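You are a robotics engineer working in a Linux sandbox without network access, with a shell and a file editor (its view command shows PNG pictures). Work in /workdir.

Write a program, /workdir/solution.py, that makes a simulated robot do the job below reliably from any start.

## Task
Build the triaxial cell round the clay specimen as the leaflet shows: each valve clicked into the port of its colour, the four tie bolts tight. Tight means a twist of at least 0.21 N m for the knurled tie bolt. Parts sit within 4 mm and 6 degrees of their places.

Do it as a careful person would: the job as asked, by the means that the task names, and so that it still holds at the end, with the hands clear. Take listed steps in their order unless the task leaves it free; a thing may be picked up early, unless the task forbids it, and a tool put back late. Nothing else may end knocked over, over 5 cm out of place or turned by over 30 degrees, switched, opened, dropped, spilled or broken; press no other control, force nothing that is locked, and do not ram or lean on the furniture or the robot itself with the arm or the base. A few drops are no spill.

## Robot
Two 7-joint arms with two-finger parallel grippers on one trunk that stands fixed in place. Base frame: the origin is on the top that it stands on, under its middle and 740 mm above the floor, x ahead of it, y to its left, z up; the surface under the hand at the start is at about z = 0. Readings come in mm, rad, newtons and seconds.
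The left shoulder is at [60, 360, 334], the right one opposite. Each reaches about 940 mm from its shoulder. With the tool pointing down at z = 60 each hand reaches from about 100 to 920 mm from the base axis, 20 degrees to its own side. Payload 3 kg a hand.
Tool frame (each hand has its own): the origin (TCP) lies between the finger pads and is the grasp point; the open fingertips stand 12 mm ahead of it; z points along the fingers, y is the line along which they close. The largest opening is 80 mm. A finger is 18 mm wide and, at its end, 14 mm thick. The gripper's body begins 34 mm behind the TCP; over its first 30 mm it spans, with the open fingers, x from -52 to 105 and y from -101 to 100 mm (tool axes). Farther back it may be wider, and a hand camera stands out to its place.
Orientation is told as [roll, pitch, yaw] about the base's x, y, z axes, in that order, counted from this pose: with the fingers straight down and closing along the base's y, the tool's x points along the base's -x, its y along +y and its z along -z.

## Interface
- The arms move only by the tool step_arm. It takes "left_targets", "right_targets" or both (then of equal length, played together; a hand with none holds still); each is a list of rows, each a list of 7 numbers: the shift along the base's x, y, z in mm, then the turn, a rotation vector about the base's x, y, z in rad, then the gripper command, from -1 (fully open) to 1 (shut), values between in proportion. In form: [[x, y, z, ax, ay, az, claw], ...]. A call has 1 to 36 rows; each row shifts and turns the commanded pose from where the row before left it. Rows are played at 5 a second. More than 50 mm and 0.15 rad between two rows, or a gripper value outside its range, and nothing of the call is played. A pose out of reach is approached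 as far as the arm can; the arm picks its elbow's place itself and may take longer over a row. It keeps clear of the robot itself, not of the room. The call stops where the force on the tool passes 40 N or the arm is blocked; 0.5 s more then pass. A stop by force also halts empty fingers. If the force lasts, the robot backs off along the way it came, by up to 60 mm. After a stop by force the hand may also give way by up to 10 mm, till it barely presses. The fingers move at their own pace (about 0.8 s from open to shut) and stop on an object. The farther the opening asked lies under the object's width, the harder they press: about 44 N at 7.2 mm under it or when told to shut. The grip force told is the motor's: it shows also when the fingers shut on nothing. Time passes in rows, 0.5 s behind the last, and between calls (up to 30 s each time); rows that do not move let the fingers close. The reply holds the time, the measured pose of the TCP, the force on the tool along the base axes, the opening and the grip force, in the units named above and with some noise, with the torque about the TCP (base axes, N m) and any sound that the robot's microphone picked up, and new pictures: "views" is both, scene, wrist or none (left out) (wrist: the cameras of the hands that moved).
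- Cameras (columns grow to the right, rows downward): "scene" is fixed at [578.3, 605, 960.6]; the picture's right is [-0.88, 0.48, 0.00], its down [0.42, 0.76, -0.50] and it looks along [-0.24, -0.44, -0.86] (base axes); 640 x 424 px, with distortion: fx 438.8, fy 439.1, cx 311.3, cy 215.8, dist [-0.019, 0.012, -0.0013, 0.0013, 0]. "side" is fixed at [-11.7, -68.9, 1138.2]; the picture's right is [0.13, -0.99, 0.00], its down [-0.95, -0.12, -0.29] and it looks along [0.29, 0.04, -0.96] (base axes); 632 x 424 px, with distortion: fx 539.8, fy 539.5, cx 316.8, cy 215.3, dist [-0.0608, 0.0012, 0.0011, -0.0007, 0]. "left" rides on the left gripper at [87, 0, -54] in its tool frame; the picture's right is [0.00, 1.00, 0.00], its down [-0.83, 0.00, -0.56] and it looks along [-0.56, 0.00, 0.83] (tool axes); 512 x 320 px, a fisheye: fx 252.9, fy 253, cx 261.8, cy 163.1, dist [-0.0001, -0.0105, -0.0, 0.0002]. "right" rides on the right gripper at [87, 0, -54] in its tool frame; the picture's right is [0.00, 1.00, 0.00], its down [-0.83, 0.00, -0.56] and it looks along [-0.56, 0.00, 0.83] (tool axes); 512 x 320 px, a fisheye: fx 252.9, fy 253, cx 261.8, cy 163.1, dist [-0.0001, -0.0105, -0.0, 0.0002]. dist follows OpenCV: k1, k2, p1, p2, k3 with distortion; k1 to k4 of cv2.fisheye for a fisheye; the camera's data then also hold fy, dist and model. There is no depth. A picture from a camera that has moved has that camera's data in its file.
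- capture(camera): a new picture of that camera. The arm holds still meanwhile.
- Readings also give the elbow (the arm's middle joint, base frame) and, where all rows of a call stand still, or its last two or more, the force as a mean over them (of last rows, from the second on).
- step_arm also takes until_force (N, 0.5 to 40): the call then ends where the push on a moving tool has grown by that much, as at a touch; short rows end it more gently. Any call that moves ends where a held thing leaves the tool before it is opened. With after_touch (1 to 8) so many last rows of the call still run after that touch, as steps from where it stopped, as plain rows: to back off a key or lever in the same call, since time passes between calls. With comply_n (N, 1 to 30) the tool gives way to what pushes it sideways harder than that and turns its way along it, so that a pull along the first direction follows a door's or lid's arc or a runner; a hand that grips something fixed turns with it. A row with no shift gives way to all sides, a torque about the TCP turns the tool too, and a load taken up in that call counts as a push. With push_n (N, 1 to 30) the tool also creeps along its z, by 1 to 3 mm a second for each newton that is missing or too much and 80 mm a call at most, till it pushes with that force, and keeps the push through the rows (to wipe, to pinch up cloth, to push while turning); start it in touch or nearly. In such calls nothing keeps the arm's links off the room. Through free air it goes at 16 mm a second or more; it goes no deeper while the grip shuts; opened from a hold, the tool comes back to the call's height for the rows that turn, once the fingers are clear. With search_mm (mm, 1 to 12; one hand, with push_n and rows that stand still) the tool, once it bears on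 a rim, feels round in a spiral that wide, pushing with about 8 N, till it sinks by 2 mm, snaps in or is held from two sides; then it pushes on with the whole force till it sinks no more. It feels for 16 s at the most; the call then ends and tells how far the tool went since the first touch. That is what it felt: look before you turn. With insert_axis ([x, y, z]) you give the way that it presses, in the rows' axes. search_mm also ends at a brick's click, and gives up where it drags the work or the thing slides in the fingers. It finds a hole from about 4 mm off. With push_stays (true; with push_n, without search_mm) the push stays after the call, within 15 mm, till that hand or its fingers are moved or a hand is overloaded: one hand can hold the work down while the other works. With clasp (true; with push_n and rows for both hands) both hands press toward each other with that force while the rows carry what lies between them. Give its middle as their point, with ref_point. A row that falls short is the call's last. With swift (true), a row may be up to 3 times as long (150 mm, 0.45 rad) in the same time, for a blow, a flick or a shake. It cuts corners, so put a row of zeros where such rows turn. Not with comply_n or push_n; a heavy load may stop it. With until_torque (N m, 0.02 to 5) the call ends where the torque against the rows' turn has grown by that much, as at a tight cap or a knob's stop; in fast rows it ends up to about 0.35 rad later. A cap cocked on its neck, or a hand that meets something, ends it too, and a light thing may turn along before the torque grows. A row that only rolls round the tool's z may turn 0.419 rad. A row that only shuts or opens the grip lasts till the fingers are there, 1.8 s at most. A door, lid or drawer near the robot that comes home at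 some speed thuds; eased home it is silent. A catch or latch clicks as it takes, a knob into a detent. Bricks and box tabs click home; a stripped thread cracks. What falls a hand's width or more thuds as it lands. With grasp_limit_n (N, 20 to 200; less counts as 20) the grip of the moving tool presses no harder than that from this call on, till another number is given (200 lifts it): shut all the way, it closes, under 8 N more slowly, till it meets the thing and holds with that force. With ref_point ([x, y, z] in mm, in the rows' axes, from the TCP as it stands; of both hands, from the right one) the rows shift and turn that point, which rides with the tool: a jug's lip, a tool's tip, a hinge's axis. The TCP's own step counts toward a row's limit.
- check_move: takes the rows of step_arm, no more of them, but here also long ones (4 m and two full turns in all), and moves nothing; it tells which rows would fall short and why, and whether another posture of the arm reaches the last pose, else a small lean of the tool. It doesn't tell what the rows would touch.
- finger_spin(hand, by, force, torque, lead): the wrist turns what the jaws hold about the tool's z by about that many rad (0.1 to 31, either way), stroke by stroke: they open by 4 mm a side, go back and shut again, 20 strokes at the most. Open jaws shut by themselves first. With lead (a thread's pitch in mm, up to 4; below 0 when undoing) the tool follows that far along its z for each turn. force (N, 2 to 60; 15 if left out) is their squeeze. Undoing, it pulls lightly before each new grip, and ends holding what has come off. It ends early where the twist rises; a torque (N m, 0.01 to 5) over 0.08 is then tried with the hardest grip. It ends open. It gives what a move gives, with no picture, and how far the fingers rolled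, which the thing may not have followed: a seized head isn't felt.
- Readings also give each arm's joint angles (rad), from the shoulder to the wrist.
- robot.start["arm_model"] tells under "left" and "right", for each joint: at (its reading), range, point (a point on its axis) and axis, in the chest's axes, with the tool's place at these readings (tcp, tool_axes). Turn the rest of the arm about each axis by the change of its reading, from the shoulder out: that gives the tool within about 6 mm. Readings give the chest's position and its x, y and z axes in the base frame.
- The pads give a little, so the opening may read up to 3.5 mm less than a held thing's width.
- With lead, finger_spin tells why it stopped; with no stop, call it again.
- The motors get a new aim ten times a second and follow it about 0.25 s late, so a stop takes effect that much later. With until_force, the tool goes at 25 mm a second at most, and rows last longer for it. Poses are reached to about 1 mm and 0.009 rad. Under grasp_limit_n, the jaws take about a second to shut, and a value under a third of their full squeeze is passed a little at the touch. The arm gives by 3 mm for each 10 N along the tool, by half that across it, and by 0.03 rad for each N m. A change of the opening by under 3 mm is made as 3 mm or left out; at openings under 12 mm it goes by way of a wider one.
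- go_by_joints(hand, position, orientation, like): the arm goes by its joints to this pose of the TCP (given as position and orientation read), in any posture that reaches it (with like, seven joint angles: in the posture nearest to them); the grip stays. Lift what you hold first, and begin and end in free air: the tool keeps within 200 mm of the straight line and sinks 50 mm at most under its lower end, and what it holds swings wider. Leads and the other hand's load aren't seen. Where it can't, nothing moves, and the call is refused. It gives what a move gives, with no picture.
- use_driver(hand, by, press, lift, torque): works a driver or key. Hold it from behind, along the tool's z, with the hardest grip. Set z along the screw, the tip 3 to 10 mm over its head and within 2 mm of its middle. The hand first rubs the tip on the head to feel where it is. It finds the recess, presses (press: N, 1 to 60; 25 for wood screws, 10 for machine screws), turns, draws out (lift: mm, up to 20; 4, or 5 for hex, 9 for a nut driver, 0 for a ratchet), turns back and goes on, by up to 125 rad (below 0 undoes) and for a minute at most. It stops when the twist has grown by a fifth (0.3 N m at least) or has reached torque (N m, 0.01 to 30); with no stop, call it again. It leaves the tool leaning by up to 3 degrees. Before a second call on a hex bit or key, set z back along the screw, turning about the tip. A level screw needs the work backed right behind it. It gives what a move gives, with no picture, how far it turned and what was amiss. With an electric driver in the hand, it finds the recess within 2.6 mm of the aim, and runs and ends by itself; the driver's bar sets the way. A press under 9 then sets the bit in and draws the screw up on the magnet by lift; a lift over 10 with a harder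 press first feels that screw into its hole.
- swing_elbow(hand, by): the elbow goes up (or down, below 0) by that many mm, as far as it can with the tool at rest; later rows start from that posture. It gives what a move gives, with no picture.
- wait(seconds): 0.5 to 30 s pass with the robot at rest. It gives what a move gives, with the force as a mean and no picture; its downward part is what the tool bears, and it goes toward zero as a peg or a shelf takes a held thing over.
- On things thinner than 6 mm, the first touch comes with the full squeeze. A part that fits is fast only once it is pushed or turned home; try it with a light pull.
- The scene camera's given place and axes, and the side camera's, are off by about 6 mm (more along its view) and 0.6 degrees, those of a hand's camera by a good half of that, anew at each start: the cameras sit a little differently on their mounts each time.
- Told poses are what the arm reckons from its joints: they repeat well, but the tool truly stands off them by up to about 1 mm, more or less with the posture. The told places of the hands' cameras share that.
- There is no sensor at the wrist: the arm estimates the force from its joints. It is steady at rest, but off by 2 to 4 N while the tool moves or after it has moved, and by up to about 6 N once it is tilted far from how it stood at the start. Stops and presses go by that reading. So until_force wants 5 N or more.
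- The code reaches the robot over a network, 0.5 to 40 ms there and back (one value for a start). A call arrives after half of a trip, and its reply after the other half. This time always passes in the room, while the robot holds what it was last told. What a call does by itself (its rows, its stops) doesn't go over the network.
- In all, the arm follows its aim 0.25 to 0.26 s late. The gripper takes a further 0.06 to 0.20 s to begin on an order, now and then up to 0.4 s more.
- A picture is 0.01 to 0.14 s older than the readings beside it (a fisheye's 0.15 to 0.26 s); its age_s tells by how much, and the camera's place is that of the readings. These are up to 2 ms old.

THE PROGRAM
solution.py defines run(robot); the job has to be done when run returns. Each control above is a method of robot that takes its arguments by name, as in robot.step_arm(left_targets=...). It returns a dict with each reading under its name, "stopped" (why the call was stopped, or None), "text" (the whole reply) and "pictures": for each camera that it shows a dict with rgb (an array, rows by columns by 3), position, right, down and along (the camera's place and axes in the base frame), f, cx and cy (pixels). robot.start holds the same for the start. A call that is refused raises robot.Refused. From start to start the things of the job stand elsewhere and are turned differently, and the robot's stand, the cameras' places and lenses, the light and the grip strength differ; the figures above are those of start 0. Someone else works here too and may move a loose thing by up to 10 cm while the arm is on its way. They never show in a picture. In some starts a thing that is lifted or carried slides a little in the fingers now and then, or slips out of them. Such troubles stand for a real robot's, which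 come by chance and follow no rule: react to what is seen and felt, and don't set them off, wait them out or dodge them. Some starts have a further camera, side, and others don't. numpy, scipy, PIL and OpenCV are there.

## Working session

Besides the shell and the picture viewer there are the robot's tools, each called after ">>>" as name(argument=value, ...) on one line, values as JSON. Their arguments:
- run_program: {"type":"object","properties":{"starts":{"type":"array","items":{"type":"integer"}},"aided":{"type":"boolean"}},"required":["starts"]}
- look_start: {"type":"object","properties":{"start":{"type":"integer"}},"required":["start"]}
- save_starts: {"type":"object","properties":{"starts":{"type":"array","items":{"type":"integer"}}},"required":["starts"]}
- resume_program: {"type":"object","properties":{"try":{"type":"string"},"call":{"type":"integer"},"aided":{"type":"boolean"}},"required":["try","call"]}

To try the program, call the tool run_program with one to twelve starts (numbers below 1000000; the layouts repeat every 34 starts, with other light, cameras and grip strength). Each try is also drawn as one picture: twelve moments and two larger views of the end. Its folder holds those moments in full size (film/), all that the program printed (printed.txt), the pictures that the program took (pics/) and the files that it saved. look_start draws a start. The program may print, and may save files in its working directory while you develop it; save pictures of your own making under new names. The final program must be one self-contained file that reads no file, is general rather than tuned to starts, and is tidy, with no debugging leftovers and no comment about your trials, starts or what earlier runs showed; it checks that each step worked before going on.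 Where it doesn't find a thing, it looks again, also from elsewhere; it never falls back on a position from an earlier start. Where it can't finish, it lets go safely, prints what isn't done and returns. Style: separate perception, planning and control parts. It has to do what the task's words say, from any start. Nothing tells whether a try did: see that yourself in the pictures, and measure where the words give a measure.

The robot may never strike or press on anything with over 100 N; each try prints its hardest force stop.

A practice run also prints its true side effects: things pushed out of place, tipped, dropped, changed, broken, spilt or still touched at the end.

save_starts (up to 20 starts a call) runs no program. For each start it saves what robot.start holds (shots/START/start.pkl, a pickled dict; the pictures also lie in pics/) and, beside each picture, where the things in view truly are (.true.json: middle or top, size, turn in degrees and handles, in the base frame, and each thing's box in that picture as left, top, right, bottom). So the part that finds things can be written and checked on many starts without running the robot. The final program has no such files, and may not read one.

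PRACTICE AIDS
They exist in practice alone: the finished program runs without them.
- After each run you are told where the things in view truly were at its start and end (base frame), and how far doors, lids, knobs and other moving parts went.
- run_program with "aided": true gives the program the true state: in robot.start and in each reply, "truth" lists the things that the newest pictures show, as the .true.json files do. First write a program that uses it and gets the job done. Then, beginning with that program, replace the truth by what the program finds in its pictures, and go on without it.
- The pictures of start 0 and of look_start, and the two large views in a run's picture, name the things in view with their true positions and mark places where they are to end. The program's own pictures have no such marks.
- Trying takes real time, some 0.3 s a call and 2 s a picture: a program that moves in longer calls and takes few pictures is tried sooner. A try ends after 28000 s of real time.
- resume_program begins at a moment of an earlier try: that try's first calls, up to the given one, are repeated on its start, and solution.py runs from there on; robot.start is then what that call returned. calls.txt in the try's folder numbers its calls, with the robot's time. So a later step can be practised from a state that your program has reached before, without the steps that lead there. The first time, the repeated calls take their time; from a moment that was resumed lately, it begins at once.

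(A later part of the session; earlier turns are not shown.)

```bash
cd /workdir && cat src/k_steps.py; cat dev/hooks.py tmp/x.py build.sh dev/edit.py
```

```text
# Where each stacked part's underside comes to rest, and the height that it must clear to get there.
SEATS = {"ring": (22.0, 44), "stone 1": (44.0, 44), "specimen": (50.4, 50.4), "stone 2": (126.4, 126.4),
         "cap": (132.8, 132.8), "chamber": (27.0, 154), "plate": (161.0, 167)}
VALVE_SEAT = 12.0
THREAD_START = 19.3
PITCH = 1.25
IN_PLACE = vec(3, 3, 0.3, 0, 0, 0.05)


class Builder(Workshop):
    """The steps of the leaflet."""

    def refit(self, view, name):
        """The pose of the base or of a part on it, brought up to date if there is a view."""
        if view:
            self.locate(view, "base")
            if name != "base":
                fit = measure([self.of(view, name)], name, self.things[name], IN_PLACE)
                if fit.quality > 0.4:
                    self.things[name] = fit.pose
        return self.things[name]

    def seat_on(self, name, point):
        """A seat is a function from a view, or None, to a point and the direction up from it."""
        return lambda view: (self.refit(view, name)(point), EZ)

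    def bring(self, arm, seat, lift):
        """Carries the load to that high above its seat, and returns the tool pose that sets it there."""
        self.park(self.rig.other(arm))
        beneath = [name for name in ["base"] + self.fitted if kind_of(name) not in ("valve", "bolt")]
        for _ in range(3):
            yaw = self.things["base"].yaw if arm.load == "plate" else None
            planned = self.go(arm, setting_options(arm.held, seat(None)[0], lift, yaw), without=beneath, load=False).way[0]
            tool = self.aim(arm, planned, seat)
            change = planned.twist_to(tool)
            if norm(change[:3]) < 12 and norm(change[3:]) < 0.2:
                return tool
        raise Trouble(f"the {arm.load} does not come to its place")

    def aim(self, arm, tool, seat):
        """Corrects a tool pose for setting the load on its seat, by a picture of both."""
        view = self.rig.look(arm)
        self.check_load(arm, view)
        point, axis = seat(view)
        return aligned(tool, arm.held, point, axis, self.things["base"].yaw if arm.load == "plate" else None)

    def thread(self, arm, seat, depth, mouth=9.0):
        """Feeds the load's end into an opening that lies depth above its seat; returns the seated tool pose."""
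        tool = self.bring(arm, seat, depth + 35)
        self.approach(arm, tool, tool.R @ arm.held.axis, depth + 7)
        tool = self.aim(arm, tool, seat)
        axis = tool.R @ arm.held.axis
        arm.settle(tool.shifted((depth + 7) * axis), 0.3)
        if self.lower(arm, tool.shifted((depth - mouth) * axis)) > mouth - 2.5:
            arm.feel_for_hole(3)
            self.check_grip(arm)
            if dot(arm.pose.p - tool.p, axis) > depth - 1.5:
                raise Trouble(f"the {arm.load} does not find its way in")
        return tool.shifted(arm.pose.p - tool.p - axis * dot(arm.pose.p - tool.p, axis))

    def release(self, arm, height):
        """Lets go of a part on the cell, and checks in a picture that it sits there."""
        name, pose = arm.load, self.let_go(arm)
        self.things[name] = Pose.flat(vec(pose.p[:2], height), pose.yaw)
        self.fitted.append(name)
        self.leave(arm)
        self.refit(self.rig.look(arm), name)

    def fit_valve(self, name):
        arm = self.take(name)
        port = vec(PORTS[VALVES.index(name)][:2], VALVE_SEAT)
        self.rig.sounds.clear()
        tool = self.thread(arm, self.seat_on("base", port), DECK + 0.6 - VALVE_SEAT, 5.5)
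        for _ in range(10):
            if any("snap" in sound for sound in self.rig.sounds):
                break
            arm.shift(vec(0, 0, -2, 0, 0, 0), 10)
        else:
            raise Trouble(f"the {name} does not click")
        self.release(arm, VALVE_SEAT)

    def stack(self, name):
        arm = self.take(name)
        height, clears = SEATS[name]
        let_go_at = SPIGOT_TOP + 0.7 if name == "ring" else height
        seat = self.seat_on("chamber", 134 * EZ) if name == "plate" else self.seat_on("base", let_go_at * EZ)
        tool = self.bring(arm, seat, clears - let_go_at + 35)
        self.approach(arm, tool, short=clears - let_go_at + 7)
        tool = self.aim(arm, tool, seat)
        arm.settle(tool.shifted((clears - let_go_at + 7) * EZ))
        if name == "chamber" and self.lower(arm, tool.shifted(12 * EZ), 8, speed=25) < 2:
            arm.settle(tool.shifted(12 * EZ))
        if self.lower(arm, tool, beyond=0 if name == "ring" else 1.5) > 2.5:
            raise Trouble(f"the {name} does not go down to its seat")
        self.release(arm, height)

    def bolt_seat(self, hole):
        """The line from a threaded hole of the base through the plate's hole above it."""
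        def seat(view):
            above = self.refit(view, "plate")(BOLT_HOLES + PLATE_FACE * EZ)
            thread = self.things["base"](hole + THREAD_START * EZ)
            return thread, unit(above[norm(above - thread).argmin()] - thread)
        return seat

    def insert_bolt(self, name):
        arm = self.take(name)
        tool = self.thread(arm, self.bolt_seat(BOLT_HOLES[BOLTS.index(name)]), SEATS["plate"][0] + PLATE_FACE - THREAD_START)
        self.lower(arm, tool.shifted(10 * tool.R @ arm.held.axis), 10, speed=25)
        if self.lower(arm, tool, beyond=1.5, speed=6) > 2:
            raise Trouble(f"the {name} does not reach its thread")
        self.release(arm, THREAD_START)

    def wind(self, name, turns, force, step, torque=None):
        """Screws a bolt down by so many turns or until the torque; returns the angle that it took."""
        grip = GRIPS["bolt"]
        head = self.things[name](grip.height * EZ)
        plan = self.best_for_either(winding_options(head, (4.4, 3.2, 2.0) if turns > 1 else (2.0,)), name)
        if plan is None:
            raise Trouble(f"no hand has room to turn the {name}")
        arm, stroke = self.enter(plan), plan.option.note.angle
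        tool = plan.option.way[-2].shifted(self.refit(self.rig.look(arm), name)(grip.height * EZ) - head)
        self.approach(arm, tool, guarded=22)
        done = 0.0
        while True:
            arm.set_opening(0, force)
            start = arm.pose
            stopped = arm.roll(min(stroke, turns * 2 * np.pi - done), step, **({"until_torque": torque} if torque else {}))
            angle = (start.yaw - arm.pose.yaw + 0.1) % (2 * np.pi) - 0.1
            if torque:
                arm.rest()
                arm.log_state()
            arm.set_opening(grip.release)
            done += angle
            sunk = -PITCH * angle / (2 * np.pi) * EZ
            tool, self.things[name] = tool.shifted(sunk), self.things[name].shifted(sunk)
            if stopped or done > turns * 2 * np.pi - 0.2:
                break
            arm.roll(-angle)
            arm.settle(tool)
        self.leave(arm)
        return done

    def fit_piston(self, name):
        arm = self.take(name)
        tool = self.thread(arm, self.seat_on("plate", -14 * EZ), 60)
        self.lower(arm, tool.shifted(10 * EZ), 8, speed=25)
        self.lower(arm, tool, 5, beyond=5, speed=4)
        self.release(arm, (arm.pose * arm.held).p[2])

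    def fit_anvil(self, name):
        arm = self.take(name)
        tool = self.thread(arm, self.seat_on("piston", 108.5 * EZ), 6.5, 6.0)
        self.release(arm, tool(arm.held.p)[2])

    def persist(self, step, *arguments):
        """Does a step; after a trouble it puts things right and tries again."""
        for attempt in range(5):
            try:
                if attempt:
                    self.recover()
                return step(*arguments)
            except Trouble as trouble:
                print(f"trouble: {trouble}")
        raise Trouble("too many troubles")


def run(robot):
    job = Builder(robot)
    job.persist(job.get_bearings)
    for name in VALVES:
        job.persist(job.fit_valve, name)
    for name in SEATS:
        job.persist(job.stack, name)
    for name in BOLTS:
        job.persist(job.insert_bolt, name)
    for turns, force, step, torque in ((4.8, 20, 0.4, None), (3, 200, 0.12, 0.15), (1, 200, 0.06, 0.3), (1, 200, 0.06, 0.3)):
        for name in BOLTS:
            job.persist(job.wind, name, turns, force, step, torque)
    job.persist(job.fit_piston, "piston")
    job.persist(job.fit_anvil, "anvil")
# ---- development hooks (not part of the final file) ----
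import pickle,time,re,traceback,sys
np.set_printoptions(precision=2,suppress=True,linewidth=170)
LOG=open('log.txt','w'); SHOTS=[]; G={}
def log(*a):
    print(f"[{G['rig'].reply.get('clock',0):6.1f}]" if 'rig' in G else '',*a,file=LOG,flush=True)
def print(*a,**k): __import__('builtins').print(*a,**k) if k else log('>>',*a)
_look=Rig.look
def _look2(s,arm):
    cap=s.robot.capture; box={}
    class P:
        def __getattr__(_,k): return getattr(real,k)
        def capture(_,**k): box['r']=cap(**k); return box['r']
    real=s.robot; s.robot=P()
    try: v=_look(s,arm)
    finally: s.robot=real
    r=box['r']; v.truth=r.get('truth'); v.index=len(SHOTS)
    SHOTS.append(dict(cam=arm.hand,tag=sys._getframe(1).f_code.co_name,pic=r['pictures'][arm.hand],truth=r.get('truth'),state={k:x for k,x in s.reply.items() if k not in('pictures','text','arm_model','truth')},
       things={n:(p.p,p.R) for n,p in s.things.items()},loads={h:(a.load,a.held.p,a.held.R) for h,a in s.arms.items() if a.load},corr=(arm.eye.correction.p,arm.eye.correction.R),white=arm.eye.white,calibrated=arm.eye.calibrated))
    return v
Rig.look=_look2
_rinit=Rig.__init__
def _rinit2(s,robot): _rinit(s,robot); G['rig']=s
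Rig.__init__=_rinit2
def dump(robot):
    pickle.dump(SHOTS,open('shots.pkl','wb')); pickle.dump({k:v for k,v in robot.start.items() if k!='pictures'},open('start.pkl','wb'))
    rig=G['rig']; pickle.dump(dict(things={n:(p.p,p.R) for n,p in rig.things.items()},eyes={h:(a.eye.correction.p,a.eye.correction.R,a.eye.white) for h,a in rig.arms.items()}),open('end.pkl','wb'))
_run=run
def run(robot):
    t=time.time()
    try: _run(robot)
    except Exception: log(traceback.format_exc())
    finally: log('real',round(time.time()-t),'cpu',round(time.process_time())); dump(robot)
NAMES={'cell base':'base','porous stone':'stone','clay specimen':'specimen','specimen top cap':'cap','seal ring':'ring','clear chamber':'chamber','top plate':'plate','loading piston':'piston','piston anvil':'anvil','knurled tie bolt':'bolt',**{f'{c} valve':f'valve {c}' for c in COLOURS}}
def terr(n,pose,T):
    if not T: return ''
    k=n if n in NAMES.values() else kind_of(n)
    mid=vec(0,-24,22) if n=='base' else vec(0,0,23) if n=='plate' else vec(0,0,TURNED[kind_of(n)][-1][2]/2) if kind_of(n) in TURNED else vec(0,0,0)
    c=[(pose(mid)-t['centre'],t) for t in T if NAMES.get(t['name'])==k]
    if not c: return 'no truth'
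    e,t=min(c,key=lambda x:norm(x[0]))
    return f"err {e.round(1)} tilt {np.degrees(angle_between(pose.axis,EZ)):.1f}/{t['tilt']}"+(f" yaw {np.degrees(wrap(pose.yaw-np.radians(t['yaw']),np.pi/2)):.1f}" if n in('base','plate') else '')
def extra(l):
    s=' | '.join(x for x in l['text'].split('\n') if x.strip() and not x.startswith(('left_','right_','chest','clock','left joints','right joints')))
    return re.sub(r'stops so far: [^|]*','',s).replace('stopped in row','@').replace("the force on the tool changed by as much as was asked; the commanded pose now lies on the row's line, as far along as the tool got",'touch')[:300]
def state(a):
    l=a.rig.reply; h=a.hand
    return f"{h[0].upper()} p={l[h+'_position']} F={l[h+'_wrist_force']} Tz={l[h+'_ft_torque'][2]} w={l[h+'_width']} g={l[h+'_gripper_force']}"
_call=Arm.call
def _call2(s,control,**k):
    try: r=_call(s,control,**k)
    except Trouble as t: log('   refused',t); raise
    e=extra(r).strip(' |')
    if e or any(x in k for x in('until_force','until_torque','push_n','grasp_limit_n')): log('   ',control,{a:b for a,b in k.items() if not a.endswith('targets') and a not in('like','position','orientation','hand')},state(s),e)
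    return r
Arm.call=_call2
def traced(cls,name,after=None):
    f=getattr(cls,name)
    def g(s,*a,**k):
        if not after: log('==',name,*[x for x in a if isinstance(x,(str,int,float))])
        r=f(s,*a,**k)
        if after: log('  ',name,after(s,r,*a,**k))
        return r
    setattr(cls,name,g)
_measure=measure
def measure(views,name,guess,*a,**k):
    r=_measure(views,name,guess,*a,**k); who=sys._getframe(1).f_code.co_name
    if who not in('find','calibrate','measure_held','measure_around'): log('   measure',who,name,f'#{views[0].index} q{r.quality:.2f} n{r.seen} moved',(r.pose.p-guess.p).round(1),terr(name,r.pose,views[0].truth))
    return r
_ma=measure_around
def measure_around(views,name,guess):
    r=_ma(views,name,guess)
    if len(views)<12: log('   around',name,f'#{views[0].index} q{r.quality:.2f} n{r.seen} moved',(r.pose.p-guess.p).round(1),terr(name,r.pose,views[0].truth))
    return r
_mh=measure_held
def measure_held(view,name,held):
    r=_mh(view,name,held); log('   held',name,f'#{view.index} q{r.quality:.2f} n{r.seen} moved',held.twist_to(r.pose)*vec(1,1,1,57,57,57),terr(name,view.tool*r.pose,view.truth),'before',terr(name,view.tool*held,view.truth)); return r
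_find=find
def find(views,name,*a,**k):
    r=_find(views,name,*a,**k)
    if len(views)<12 or r is None: log('   find',name,r and r.p,r and terr(name,r,views[0].truth))
    return r
traced(Workshop,'calibrate',lambda s,f,arm:f"{arm.hand} q{f.quality:.2f} {f.pose.p} {np.degrees(f.pose.yaw):.2f} {arm.eye.correction.p} {np.degrees(rotvec_of(arm.eye.correction.R))}")
traced(Workshop,'best_for_either',lambda s,p,*a,**k: p and f"{p.hand} cost {p.cost:.1f} own {p.option.cost:.1f}")
for n in('fit_valve','set_aside','stack','hand_over','insert_bolt','wind','fit_piston','fit_anvil','seek','recover'): traced(Builder,n)
traced(Builder,'wind',lambda s,r,*a,**k:f'angle {r:.2f}')
traced(Builder,'lower',lambda s,r,*a,**k:f'short {r:.1f}')
Arm.log_state=lambda a: log('    state',state(a),[(t['centre'],t['yaw']) for t in a.rig.reply.get('truth') or [] if t['name'].startswith('knur')])
#!/bin/bash
# usage: build.sh [extra files...]  (no arguments: the final file)
cd /workdir; cat src/*.py "$@" > solution.py; python3 -m py_compile solution.py && wc -l solution.py
def sub(f,a,b,n=1):
    f='/workdir/'+f; s=open(f).read(); assert s.count(a)>=1,(f,a); assert n==0 or s.count(a)==n,(f,a,s.count(a)); open(f,'w').write(s.replace(a,b))
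```

```bash
cd /workdir && ls runs/022_start28 runs/022_start28/film | head -50; cat dev/off2.py dev/offplan.py; grep -n "== insert_bolt" runs/022_start28/log.txt
```

```text
runs/022_start28:
calls.txt
end.pkl
film
film.png
log.txt
pics
printed.txt
shots.pkl
solution.py
start.pkl

runs/022_start28/film:
00_0s.png
01_25s.png
02_98s.png
03_126s.png
04_212s.png
05_264s.png
06_370s.png
07_460s.png
08_633s.png
09_781s.png
10_1017s.png
11_1094s.png
from off import *
def P(t): return Pose(*t)
class Run:
    def __init__(s,pat):
        s.d=d=sorted(glob.glob('/workdir/runs/'+pat))[-1]
        s.S=pickle.load(open(d+'/shots.pkl','rb')); s.st=pickle.load(open(d+'/start.pkl','rb')); e=pickle.load(open(d+'/end.pkl','rb'))
        s.things={n:P(t) for n,t in e['things'].items()}
        s.chains={h:Chain(s.st,h) for h in('left','right')}; s.eyes={h:Eye() for h in s.chains}
        for x in s.S: s.eyes[x['cam']].note(s.tool(x),x['pic'])
        for h,y in s.eyes.items(): y.correction=P(e['eyes'][h][:2]); y.white=e['eyes'][h][2]; y.calibrated=True
        s.fixed=MAST+robot_solids(s.chains['left'])+robot_solids(s.chains['right'])
    def tool(s,x,h=None):
        z=x['state']; h=h or x['cam']; return Pose(z[h+'_position'],Rotation.from_euler('xyz',z[h+'_orientation']).as_matrix()@TOOL_DOWN)
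    def view(s,i):
        x=s.S[i]; h=x['cam']; z=x['state']; v=View(x['pic'],s.eyes[h],z[h+'_width'],arm_spheres(s.chains,z,h)).behind(s.fixed)
        v.truth=x['truth']; v.things={n:P(t) for n,t in x['things'].items()}; v.loads={h:(l[0],Pose(l[1],l[2])) for h,l in x['loads'].items()}; v.hand=h; v.i=i; return v
    def truth(s,idx):
        T={}
        for i in idx:
            for t in s.S[i]['truth'] or []: T[(t['name'],tuple(t['centre']))]=t
        return list(T.values())
from off2 import *
class FakeRobot:
    class Refused(Exception): pass
    def __init__(s,r):
        s.start=dict(r.st); s.start['pictures']={h:next(x['pic'] for x in r.S if x['cam']==h) for h in r.chains}
def shop(r,things=None):
    j=Builder(FakeRobot(r)); j.things.update(things or r.things)
    for a in j.arms:
        a.eye=r.eyes[a.hand]
        j.parked[a.hand]=j.plans(a,parking_options(a.chain.side))[0].entry
    return j
def blockers(j,arm,tool,opening,without=()):
    car=arm.carried(opening,False); c=tool(car[:,:3]); out={}
    S={n:solids_of({n:p}) for n,p in j.things.items() if n not in without}; S['mast']=MAST; S['feet']=robot_solids(j.arms[0].chain)+robot_solids(j.arms[1].chain)
    for n,ss in S.items():
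        g=np.min([s.distance(c)-car[:,3] for s in ss],0); k=g.argmin()
        if g[k]<8: out[n]=(round(g[k],1),car[k,:3].round().tolist())
    return out
def topview(j,size=1.0):
    im=np.full((int(760*size),int(1400*size),3),230,np.uint8)
    f=lambda P:(np.c_[700-P[:,1],700-P[:,0]]*size).astype(np.int32)
    S=[(n,s) for n,p in j.things.items() for s in solids_of({n:p})]+[('',s) for s in MAST[:2]+robot_solids(j.arms[0].chain)+robot_solids(j.arms[1].chain)]
    for n,s in S:
        P=np.vstack([s.pose(c*s.half+circle(s.rounding,0,16)) for c in itertools.product((1,-1),repeat=3)])
        col={'valve red':(0,0,255),'valve blue':(255,0,0),'valve green':(0,160,0),'valve yellow':(0,190,220)}.get(n,(60,60,60))
        if n=='leaflet': P=j.things[n](grid((0,180),(-212,212),0))
        cv2.polylines(im,[cv2.convexHull(f(P))],True,col,1,cv2.LINE_AA)
    return im
if __name__=='__main__':
    import sys
    r=Run(sys.argv[1]); j=shop(r,r.view(28).things)
    for n in VALVES:
        o=grasps(n,j.things[n]); p=j.best_for_either(o,[n],28); print(n,p and (p.hand,round(p.cost,1)),blockers(j,j.arms[0],o[0].way[0],28,[n]))
    cv2.imwrite('/workdir/tmp/sheet.jpg',topview(j,0.8))
209:[ 739.8] == insert_bolt bolt 1
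228:[ 778.1] == insert_bolt bolt 2
244:[ 825.8] == insert_bolt bolt 2
260:[ 857.6] == insert_bolt bolt 2
276:[ 889.0] == insert_bolt bolt 2
292:[ 921.2] == insert_bolt bolt 2
308:[ 957.3] == insert_bolt bolt 3
328:[1004.2] == insert_bolt bolt 3
343:[1020.2] == insert_bolt bolt 3
359:[1052.6] == insert_bolt bolt 3
374:[1075.1] == insert_bolt bolt 3
```

```bash
cd /workdir && sed -n 1,262p runs/022_start28/log.txt | cut -c1-210 | sed -n '95,262p'
```

```text
[ 472.5]     step_arm {'until_force': 9} R p=[451.6, -197.3, 14.9] F=[1.0, 0.2, 1.9] Tz=-0.01 w=27.6 g=0.1 
[ 474.3]     step_arm {'grasp_limit_n': 200} R p=[452.1, -196.8, 13.4] F=[1.0, -0.4, 0.8] Tz=-0.08 w=14.4 g=37.9 
[ 475.7] == hand_over
[ 476.7]    held valve yellow #55 q0.82 n44 moved [-0.12  0.1  -0.37 -0.   -0.47 -0.01] err [ 0.8 -0.3  0.1] tilt 84.6/84 before err [ 0.9 -0.3 -0.5] tilt 85.1/84
[ 479.9]    held valve yellow #56 q0.89 n45 moved [ 0.83 -0.03 -0.55  0.    0.54 -0.01] err [-0.  -1.4  0.5] tilt 59.3/59 before err [-0.1 -0.6  0.5] tilt 58.8/59
[ 486.7]    measure hand_over valve yellow #57 q0.76 n77 moved [0.3 0.9 0.1] err [ 0.3 -0.4  0.2] tilt 59.0/59
[ 491.6]     step_arm {'until_force': 9} L p=[330.5, 0.7, 300.3] F=[-3.8, -2.2, -0.2] Tz=0.47 w=31.6 g=0.1 
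[ 493.4]     step_arm {'grasp_limit_n': 200} L p=[329.7, -0.5, 300.0] F=[-4.4, -2.6, -1.3] Tz=0.42 w=18.8 g=38.1 
[ 506.2]    held valve yellow #58 q0.93 n68 moved [ 1.23 -0.08 -0.    0.02  0.68 -0.  ] err [0.5 0.1 0.3] tilt 0.8/0 before err [-0.4 -0.2  0.3] tilt 0.1/0
[ 506.2]    around base #58 q0.99 n285 moved [ 0.2 -0.   0. ] err [ 0.4  0.7 -0. ] tilt 0.0/0 yaw 0.3
[ 508.2]    held valve yellow #59 q0.82 n68 moved [ 0.05  0.16 -0.18 -0.02 -0.14  0.  ] err [0.4 0.9 0.4] tilt 0.2/1 before err [0.2 1.  0.2] tilt 0.2/1
[ 508.2]    around base #59 q0.98 n246 moved [-0.  0.  0.] err [ 0.3  0.7 -0. ] tilt 0.0/0 yaw 0.3
[ 512.9]     step_arm {'until_force': 6.0} L p=[314.8, 6.1, 63.5] F=[-2.0, -0.5, 0.0] Tz=0.15 w=18.8 g=38.0 @ 8 (left hand): touch
[ 512.9]    lower short 2.1
[ 517.9]     step_arm {} L p=[315.8, 5.8, 55.5] F=[-5.3, 2.8, 13.5] Tz=0.15 w=18.8 g=38.5 heard: snap
[ 521.4]    around base #60 q0.98 n252 moved [-0.1 -0.1  0. ] err [ 0.2  0.6 -0. ] tilt 0.0/0 yaw 0.3
[ 521.4]    measure refit valve yellow #60 q0.73 n100 moved [0.3 0.6 0.1] err [1.  0.4 0.6] tilt 0.0/3
[ 521.4] == stack ring
[ 521.4]    best_for_either right cost 0.9 own 0.0
[ 536.9]    around ring #61 q0.79 n360 moved [0.5 0.5 0. ] err [ 1.1  0.5 -0.5] tilt 0.0/0
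[ 540.2]     step_arm {'until_force': 9} R p=[354.5, 362.7, 30.0] F=[0.7, -1.3, 1.6] Tz=0.11 w=22.4 g=0.1 
[ 541.5]     step_arm {'grasp_limit_n': 30} R p=[354.6, 362.7, 30.0] F=[1.5, -1.4, 0.6] Tz=0.1 w=6.2 g=35.3 
[ 549.8]    held ring #62 q0.57 n229 moved [ 0.37 -0.04 -0.81  0.02 -0.26 -0.  ] err [0.4 1.  0.3] tilt 0.2/0 before err [ 0.8  1.  -0.6] tilt 0.1/0
[ 549.8]    around base #62 q0.93 n242 moved [0.3 0.3 0. ] err [ 0.6  0.9 -0. ] tilt 0.0/0 yaw 0.6
[ 552.7]    held ring #63 q0.61 n229 moved [ 0.    0.09  0.19 -0.01 -0.13 -0.  ] err [0.9 1.1 0.4] tilt 0.3/0 before err [0.8 1.  0.6] tilt 0.2/0
[ 552.7]    around base #63 q0.90 n249 moved [-0.   0.2  0. ] err [ 0.6  1.1 -0. ] tilt 0.0/0 yaw 0.6
[ 555.5]     step_arm {'until_force': 6.0} R p=[240.7, 52.9, 46.3] F=[1.0, -0.1, 1.2] Tz=0.05 w=6.2 g=35.1 
[ 555.5]    lower short 0.3
[ 558.6]    around base #64 q0.94 n308 moved [0.1 0.  0. ] err [ 0.6  1.1 -0. ] tilt 0.0/0 yaw 0.6
[ 558.6]    measure refit ring #64 q0.69 n157 moved [-0.4 -0.3  0.1] err [ 0.5  1.2 -0.4] tilt 0.0/0
[ 558.6] == stack stone 1
[ 558.6]    best_for_either right cost 0.6 own 0.0
[ 566.5]    around stone 1 #65 q0.92 n98 moved [0.6 0.  0. ] err [0.7 0.  0.2] tilt 0.0/0
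[ 570.4]     step_arm {'until_force': 9} R p=[336.0, 312.8, 29.9] F=[1.5, -1.1, 0.4] Tz=0.02 w=52.2 g=0.0 
[ 572.4]     step_arm {'grasp_limit_n': 30} R p=[336.9, 311.9, 30.2] F=[1.1, 0.1, 0.1] Tz=0.06 w=36.6 g=30.0 
[ 578.5]    held stone 1 #66 q0.87 n91 moved [-0.34  0.2  -0.27 -0.05 -0.08  0.  ] err [ 1.7  0.1 -0.2] tilt 0.1/0 before err [ 1.4 -0.  -0.5] tilt 0.1/0
[ 578.5]    around base #66 q0.93 n288 moved [-0.3 -0.2  0. ] err [ 0.4  0.9 -0. ] tilt 0.0/0 yaw 0.7
[ 582.9]    held stone 1 #67 q0.96 n91 moved [-0.36 -0.05  0.39 -0.06 -0.69 -0.  ] err [ 1.4  0.  -0.8] tilt 0.3/0 before err [ 1.1  0.2 -0.4] tilt 0.4/0
[ 582.9]    around base #67 q0.92 n309 moved [-0.1  0.2  0. ] err [ 0.4  1.1 -0. ] tilt 0.0/0 yaw 0.8
[ 585.7]     step_arm {'until_force': 6.0} R p=[250.5, 94.5, 56.9] F=[0.1, 0.1, 1.1] Tz=0.09 w=36.6 g=30.5 @ 6 (right hand): touch
[ 585.7]    lower short -0.2
[ 588.7]    around base #68 q0.91 n320 moved [ 0.2 -0.2  0. ] err [ 0.6  0.9 -0. ] tilt 0.0/0 yaw 0.8
[ 588.7]    measure refit stone 1 #68 q0.85 n124 moved [-1.6 -1.2 -0.2] err [ 1.4  0.1 -0. ] tilt 0.0/0
[ 588.7] == stack specimen
[ 588.7]    best_for_either right cost 0.2 own 0.0
[ 592.5]    around specimen #69 q0.99 n139 moved [1.1 0.2 0. ] err [ 1.   0.5 -0. ] tilt 0.0/0
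[ 595.6]     step_arm {'until_force': 9} R p=[411.8, 130.1, 62.1] F=[0.7, -0.9, 0.4] Tz=-0.01 w=51.6 g=0.1 
[ 599.2]     step_arm {'grasp_limit_n': 20} R p=[411.4, 130.7, 62.1] F=[0.6, 0.4, 1.0] Tz=-0.03 w=37.6 g=19.6 
[ 604.1]    held specimen #70 q0.98 n107 moved [-0.21  0.03 -0.76  0.04  0.09 -0.  ] err [0.8 0.2 0.5] tilt 0.3/0 before err [ 0.5  0.2 -0.3] tilt 0.2/0
[ 604.1]    around base #70 q0.92 n295 moved [0.  0.1 0. ] err [ 0.5  1.  -0. ] tilt 0.0/0 yaw 0.7
[ 606.3]    held specimen #71 q0.95 n107 moved [ 0.1  -0.04  0.29  0.07  0.39 -0.  ] err [1.1 0.5 0.4] tilt 0.4/0 before err [0.9 0.5 0.7] tilt 0.4/0
[ 606.3]    around base #71 q0.93 n302 moved [-0.2 -0.1  0. ] err [ 0.4  0.9 -0. ] tilt 0.0/0 yaw 0.7
[ 608.5]     step_arm {'until_force': 6.0} R p=[251.8, 93.8, 112.5] F=[1.3, 0.2, 0.0] Tz=0.13 w=37.6 g=19.2 @ 6 (right hand): touch
[ 608.5]    lower short 0.5
[ 611.6]    around base #72 q0.93 n296 moved [0.  0.1 0. ] err [ 0.4  1.  -0. ] tilt 0.0/0 yaw 0.7
[ 611.6]    measure refit specimen #72 q0.96 n171 moved [ 0.1 -0.4 -0. ] err [1.2 0.9 0.4] tilt 0.0/0
[ 611.6] == stack stone 2
[ 611.6]    best_for_either right cost 0.4 own 0.0
[ 617.0]    around stone 2 #73 q0.94 n97 moved [0.9 0.7 0. ] err [1.1 0.8 0.2] tilt 0.0/0
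[ 621.8]     step_arm {'until_force': 9} R p=[322.6, 243.4, 29.7] F=[0.1, 0.2, 0.7] Tz=-0.02 w=51.6 g=0.0 
[ 624.5]     step_arm {'grasp_limit_n': 30} R p=[322.8, 244.6, 30.6] F=[1.2, -0.7, 0.4] Tz=-0.07 w=36.2 g=29.9 
[ 629.7]    held stone 2 #74 q0.90 n90 moved [-0.25  0.26  0.34 -0.03  0.22 -0.  ] err [ 0.8 -0.1  0.2] tilt 0.1/0 before err [ 0.5 -0.2  0.6] tilt 0.2/0
[ 629.7]    around base #74 q0.94 n285 moved [ 0.1 -0.3  0. ] err [ 0.5  0.7 -0. ] tilt 0.0/0 yaw 0.7
[ 631.7]    held stone 2 #75 q0.94 n90 moved [ 0.61  0.03 -0.36 -0.01  0.19 -0.  ] err [0.5 0.8 0.8] tilt 0.5/0 before err [1.1 0.7 0.4] tilt 0.3/0
[ 631.7]    around base #75 q0.93 n301 moved [0.1 0.2 0. ] err [ 0.6  0.9 -0. ] tilt 0.0/0 yaw 0.7
[ 636.0]     step_arm {'until_force': 6.0} R p=[251.6, 93.5, 139.9] F=[-0.1, -0.2, 1.7] Tz=-0.05 w=36.2 g=29.8 @ 6 (right hand): touch
[ 636.0]    lower short 0.7
[ 639.0]    around base #76 q0.94 n282 moved [-0. -0.  0.] err [ 0.5  0.9 -0. ] tilt 0.0/0 yaw 0.7
[ 639.0]    measure refit stone 2 #76 q0.95 n123 moved [ 0.6 -0.3 -0.1] err [ 1.2  0.4 -0.5] tilt 0.0/0
[ 639.0] == stack cap
[ 639.0]    best_for_either right cost 0.2 own 0.0
[ 643.7]    around cap #77 q0.75 n144 moved [0.9 0.5 0. ] err [ 0.4  0.1 -0.5] tilt 0.0/0
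[ 646.8]     step_arm {'until_force': 9} R p=[446.5, 53.3, 15.9] F=[-0.4, 0.3, 1.4] Tz=-0.09 w=52.2 g=0.0 
[ 648.3]     step_arm {'grasp_limit_n': 30} R p=[446.4, 53.0, 16.4] F=[0.9, -0.1, 0.6] Tz=-0.11 w=36.8 g=30.0 
[ 653.4]    held cap #78 q0.74 n130 moved [-0.93  0.07  0.34 -0.04 -1.35 -0.  ] err [1.3 0.1 0.1] tilt 1.3/1 before err [0.6 0.2 0.5] tilt 0.1/1
[ 653.4]    around base #78 q0.95 n285 moved [-0.   0.1  0. ] err [ 0.5  1.  -0. ] tilt 0.0/0 yaw 0.7
[ 656.1]    held cap #79 q0.72 n131 moved [-0.03  0.08  0.04 -0.02 -0.21 -0.  ] err [ 1.4  0.1 -0.5] tilt 0.2/1 before err [ 1.4 -0.  -0.4] tilt 0.2/1
[ 656.1]    around base #79 q0.94 n303 moved [-0.1 -0.3  0. ] err [ 0.4  0.8 -0. ] tilt 0.0/0 yaw 0.7
[ 657.9]     step_arm {'until_force': 6.0} R p=[251.0, 93.7, 149.3] F=[1.4, -1.0, 3.3] Tz=0.07 w=36.8 g=29.8 
[ 657.9]    lower short 0.2
[ 661.0]    around base #80 q0.95 n285 moved [-0.   0.1  0. ] err [ 0.4  0.9 -0. ] tilt 0.0/0 yaw 0.7
[ 661.0]    measure refit cap #80 q0.84 n182 moved [-1.1  0.1 -0. ] err [ 0.6 -0.1  0.3] tilt 0.0/0
[ 661.0] == stack chamber
[ 661.0]    best_for_either left cost 0.7 own 0.0
[ 671.7]    around chamber #81 q0.44 n592 moved [-0.2  0.7  0. ] err [0.5 1.1 0. ] tilt 0.0/0
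[ 671.7]    around chamber #81 q0.47 n590 moved [0.  0.1 0. ] err [ 0.4 -0.5 -0. ] tilt 0.0/0
[ 671.7]    find chamber [519.36 382.5    0.  ] err [ 0.4 -0.5 -0. ] tilt 0.0/0
[ 675.6]     step_arm {'until_force': 9} L p=[560.7, 370.8, 134.5] F=[-1.2, -1.7, -1.4] Tz=0.07 w=21.8 g=0.1 
[ 678.8]     step_arm {'grasp_limit_n': 200} L p=[560.7, 371.7, 134.3] F=[-1.3, -0.7, -0.3] Tz=-0.07 w=7.2 g=37.9 
[ 684.1]    held chamber #82 q0.51 n653 moved [-1.15  1.18  0.96 -0.13 -0.44  0.  ] err [ 0.   0.7 -0.4] tilt 0.4/1 before err [-0.3  1.8  0.5] tilt 0.2/1
[ 684.1]    around base #82 q0.98 n152 moved [ 0.1 -0.4  0. ] err [ 0.3  0.4 -0. ] tilt 0.0/0 yaw 0.2
[ 688.6]    held chamber #83 q0.50 n651 moved [ 0.13  0.46 -0.31 -0.1  -0.01 -0.  ] err [0.1 0.9 1. ] tilt 0.2/1 before err [-0.2  1.   0.7] tilt 0.1/1
[ 688.6]    around base #83 q1.00 n158 moved [-0.1  0.1  0. ] err [ 0.2  0.5 -0. ] tilt 0.0/0 yaw 0.2
[ 696.0]     step_arm {'until_force': 8} L p=[280.6, 63.9, 171.9] F=[-3.1, 0.8, -4.8] Tz=0.08 w=7.2 g=37.6 
[ 696.0]    lower short -1.0
[ 700.0]     step_arm {'until_force': 6.0} L p=[281.3, 63.0, 161.4] F=[-0.9, 0.6, -3.2] Tz=0.01 w=7.2 g=38.2 @ 9 (left hand): touch
[ 700.0]    lower short 0.5
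[ 704.6]    around base #84 q0.97 n155 moved [-0.3 -0.1  0. ] err [-0.1  0.5 -0. ] tilt 0.0/0 yaw 0.3
[ 704.6]    measure refit chamber #84 q0.50 n410 moved [ 0.4  0.  -0.1] err [-0.2  0.2 -0.1] tilt 0.0/0
[ 704.6] == stack plate
[ 704.6]    best_for_either right cost 0.4 own 0.0
[ 716.2]    around plate #85 q0.74 n429 moved [0.6 0.4 0. ] err [ 1.2  0.7 -0. ] tilt 0.0/0 yaw -0.0
[ 721.5]     step_arm {'until_force': 9} R p=[449.5, -66.4, 35.0] F=[0.8, 0.1, 1.0] Tz=0.08 w=47.8 g=0.2 
[ 722.6]     step_arm {'grasp_limit_n': 200} R p=[449.4, -66.5, 35.1] F=[0.0, -2.1, 2.9] Tz=0.09 w=31.2 g=38.4 
[ 728.4]    held plate #86 q0.64 n289 moved [ 0.54  0.05 -0.44 -0.19 -0.18 -0.52] err [0.2 0.3 0.4] tilt 0.5/0 yaw -0.2 before err [ 0.8  0.2 -0. ] tilt 0.2/0 yaw -0.8
[ 728.4]    around base #86 q0.94 n166 moved [0.6 0.2 0. ] err [ 0.7  0.7 -0. ] tilt 0.0/0 yaw 0.6
[ 728.4]    measure refit chamber #86 q0.85 n102 moved [ 1.4 -0.4 -0. ] err [ 1.8  0.1 -0.1] tilt 0.0/0
[ 732.1]    held plate #87 q0.64 n290 moved [-0.01 -0.06 -0.01 -0.12  0.06 -0.05] err [0.8 0.5 0.5] tilt 0.1/0 yaw 0.5 before err [0.7 0.6 0.5] tilt 0.2/0 yaw 0.4
[ 732.1]    around base #87 q0.95 n169 moved [-0.  -0.2  0. ] err [ 0.6  0.5 -0. ] tilt 0.0/0 yaw 0.6
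[ 732.1]    measure refit chamber #87 q0.75 n92 moved [ 0.6 -0.6  0. ] err [ 2.4 -0.7 -0.1] tilt 0.0/0
[ 736.3]     step_arm {'until_force': 6.0} R p=[254.7, 93.1, 196.3] F=[0.0, 0.3, -5.7] Tz=-0.05 w=30.8 g=38.0 @ 10 (right hand): touch
[ 736.3]    lower short 0.8
[ 739.8]    around base #88 q0.93 n148 moved [-0.1  0.3  0. ] err [ 0.5  0.8 -0. ] tilt 0.0/0 yaw 0.6
[ 739.8]    measure refit plate #88 q0.83 n434 moved [-0.4  0.1 -0.1] err [ 1.2  0.3 -0.1] tilt 0.0/0 yaw 0.5
[ 739.8] == insert_bolt bolt 1
[ 739.8]    best_for_either right cost 0.6 own 0.0
[ 744.3]    around bolt 1 #89 q0.83 n97 moved [ 0.9 -1.5  0. ] err [ 2.  -1.3 -0.5] tilt 0.0/0
[ 749.7]     step_arm {'until_force': 9} R p=[412.5, -339.0, 189.1] F=[0.2, 1.3, 0.2] Tz=0.01 w=40.8 g=0.1 
[ 752.2]     step_arm {'grasp_limit_n': 200} R p=[412.5, -339.3, 190.2] F=[0.7, 1.3, 0.5] Tz=0.11 w=27.2 g=38.0 
[ 757.7]    held bolt 1 #90 q0.91 n118 moved [ 3.18 -0.09  0.46  0.07  1.39 -0.  ] err [ 1.7  0.5 -0.9] tilt 1.5/0 before err [ 2.5  0.3 -0.4] tilt 0.1/0
[ 757.7]    around base #90 q0.84 n124 moved [-0.3 -0.1  0. ] err [ 0.2  0.7 -0. ] tilt 0.0/0 yaw 0.6
[ 757.7]    measure refit plate #90 q0.71 n236 moved [-0.2 -0.  -0.1] err [ 0.8  0.2 -0.1] tilt 0.0/0 yaw 0.6
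[ 761.2]    held bolt 1 #91 q0.93 n119 moved [-0.03 -0.08  0.    0.05 -0.03 -0.  ] err [ 1.3  0.2 -1. ] tilt 1.5/0 before err [ 1.3  0.2 -1. ] tilt 1.5/0
[ 761.2]    around base #91 q0.86 n132 moved [ 0.1 -0.1  0. ] err [ 0.4  0.6 -0. ] tilt 0.0/0 yaw 0.7
[ 761.2]    measure refit plate #91 q0.72 n260 moved [-0.1  0.  -0.1] err [ 0.8  0.1 -0.2] tilt 0.0/0 yaw 0.7
[ 763.9]     step_arm {'until_force': 6.0} R p=[217.3, 41.0, 353.7] F=[0.6, 1.2, -0.5] Tz=0.07 w=27.0 g=38.2 
[ 763.9]    lower short -0.9
[ 770.0]     step_arm {'until_force': 10} R p=[215.3, 43.5, 214.2] F=[0.9, -0.8, -0.7] Tz=0.04 w=27.0 g=38.0 
[ 770.0]    lower short 0.3
[ 772.6]     step_arm {'until_force': 6.0} R p=[212.3, 44.4, 203.4] F=[0.3, 0.9, -2.1] Tz=0.05 w=27.0 g=37.9 @ 10 (right hand): touch
[ 772.6]    lower short -0.7
[ 778.1]    around base #92 q0.93 n122 moved [-0.8 -1.4  0. ] err [-0.2  0.2 -0. ] tilt 0.0/0 yaw 0.1
[ 778.1]    measure refit bolt 1 #92 q0.60 n58 moved [ 2.9  0.7 -0. ] err [ 1.8  0.8 -0.2] tilt 0.0/0
[ 778.1] == insert_bolt bolt 2
[ 778.1]    best_for_either right cost 0.3 own 0.0
[ 782.5]    around bolt 2 #93 q0.83 n81 moved [ 1.4 -2.1  0. ] err [ 50.1 -13.7  -0.5] tilt 0.0/0
[ 788.4]     step_arm {'until_force': 9} R p=[510.1, -364.7, 190.2] F=[0.5, 0.6, 0.5] Tz=0.06 w=42.0 g=0.0 
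[ 789.6]     step_arm {'grasp_limit_n': 200} R p=[510.1, -364.7, 190.2] F=[0.5, 0.5, 0.6] Tz=0.06 w=27.0 g=37.8 
[ 798.3]    held bolt 2 #94 q0.90 n119 moved [-3.08  0.83  1.01 -0.19 -0.29 -0.  ] err [ 84.   94.9 193.1] tilt 0.5/0 before err [ 81.3  95.1 194.1] tilt 0.1/0
[ 798.3]    around base #94 q0.94 n50 moved [ 0.5 -0.1  0. ] err [ 0.3  0.1 -0. ] tilt 0.0/0 yaw 0.2
[ 798.3]    measure refit plate #94 q0.88 n236 moved [-1.  -0.1 -0.2] err [ 0.5 -0.5 -0.4] tilt 0.0/0 yaw -0.2
[ 801.1]    held bolt 2 #95 q0.94 n119 moved [ 1.8   0.01  0.05 -0.    0.75 -0.  ] err [ 79.9  96.3 166.5] tilt 0.8/0 before err [ 80.4  96.1 166.5] tilt 0.1/0
[ 801.1]    around base #95 q1.00 n52 moved [0.3 0.5 0. ] err [ 0.6  0.6 -0. ] tilt 0.0/0 yaw 0.3
[ 801.1]    measure refit plate #95 q0.85 n248 moved [-0.3 -0.1 -0.1] err [ 0.5 -0.  -0.5] tilt 0.0/0 yaw -0.2
[ 805.6]     step_arm {'until_force': 6.0} R p=[287.9, 140.9, 363.3] F=[0.1, -1.0, 1.0] Tz=-0.01 w=27.0 g=38.2 @ 8 (right hand): touch
[ 805.6]    lower short 8.0
[ 822.7]     step_arm {'push_n': 9, 'search_mm': 3} R p=[288.0, 138.4, 363.3] F=[1.4, 1.8, 6.9] Tz=-0.02 w=27.0 g=38.0 the right tool went since the first touch: [0.4, -2.5, -0.1]
[ 822.7] >> trouble: the bolt 2 does not find its way in
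[ 822.7] == recover
[ 825.8] == insert_bolt bolt 2
[ 827.8]    held bolt 2 #96 q0.88 n118 moved [ 0.78 -0.25  0.19  0.04  0.39  0.  ] err [ 81.4  96.3 194.3] tilt 0.2/0 before err [ 81.5  96.4 194.5] tilt 0.2/0
[ 827.8]    around base #96 q0.94 n52 moved [-0.  -0.5  0. ] err [ 0.6  0.1 -0. ] tilt 0.0/0 yaw 0.3
[ 827.8]    measure refit plate #96 q0.88 n233 moved [-0.1  0.4 -0.1] err [ 0.3 -0.1 -0.6] tilt 0.0/0 yaw 0.1
[ 830.8]    held bolt 2 #97 q0.91 n120 moved [-0.24 -0.18 -0.01  0.08 -0.06 -0.  ] err [ 81.1  96.  166.5] tilt 0.2/0 before err [ 80.9  96.1 166.5] tilt 0.3/0
[ 830.8]    around base #97 q1.00 n52 moved [-0.3  0.4  0. ] err [ 0.3  0.5 -0. ] tilt 0.0/0 yaw 0.3
[ 830.8]    measure refit plate #97 q0.86 n242 moved [ 0.  -0.2 -0.1] err [ 0.1  0.1 -0.7] tilt 0.0/0 yaw 0.1
[ 835.3]     step_arm {'until_force': 6.0} R p=[287.5, 140.8, 363.1] F=[1.6, -0.7, 0.7] Tz=0.04 w=27.0 g=38.0 @ 9 (right hand): touch
[ 835.3]    lower short 7.7
[ 852.2]     step_arm {'push_n': 9, 'search_mm': 3} R p=[288.3, 138.6, 362.9] F=[-0.6, 1.0, 7.1] Tz=0.01 w=27.0 g=37.7 the right tool went since the first touch: [0.8, -2.2, -0.1]
[ 853.3]     step_arm {'until_force': 10} R p=[289.2, 137.8, 362.9] F=[0.1, 1.2, 2.2] Tz=-0.02 w=27.0 g=38.3 @ 3 (right hand): touch
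[ 853.3]    lower short 148.2
[ 854.5]     step_arm {'until_force': 6.0} R p=[289.0, 137.5, 362.9] F=[-0.3, 1.5, 1.5] Tz=-0.01 w=27.0 g=37.9 @ 3 (right hand): touch
[ 854.5]    lower short 158.2
[ 854.5] >> trouble: the bolt 2 does not reach its thread
[ 854.5] == recover
[ 857.6] == insert_bolt bolt 2
[ 859.7]    held bolt 2 #98 q0.88 n120 moved [-0.16 -0.13  0.2   0.04  0.19 -0.  ] err [ 80.9  95.7 194.4] tilt 0.5/0 before err [ 80.4  95.9 194.6] tilt 0.3/0
[ 859.7]    around base #98 q1.00 n51 moved [ 0.2 -0.5  0. ] err [ 0.5 -0.  -0. ] tilt 0.0/0 yaw 0.3
```

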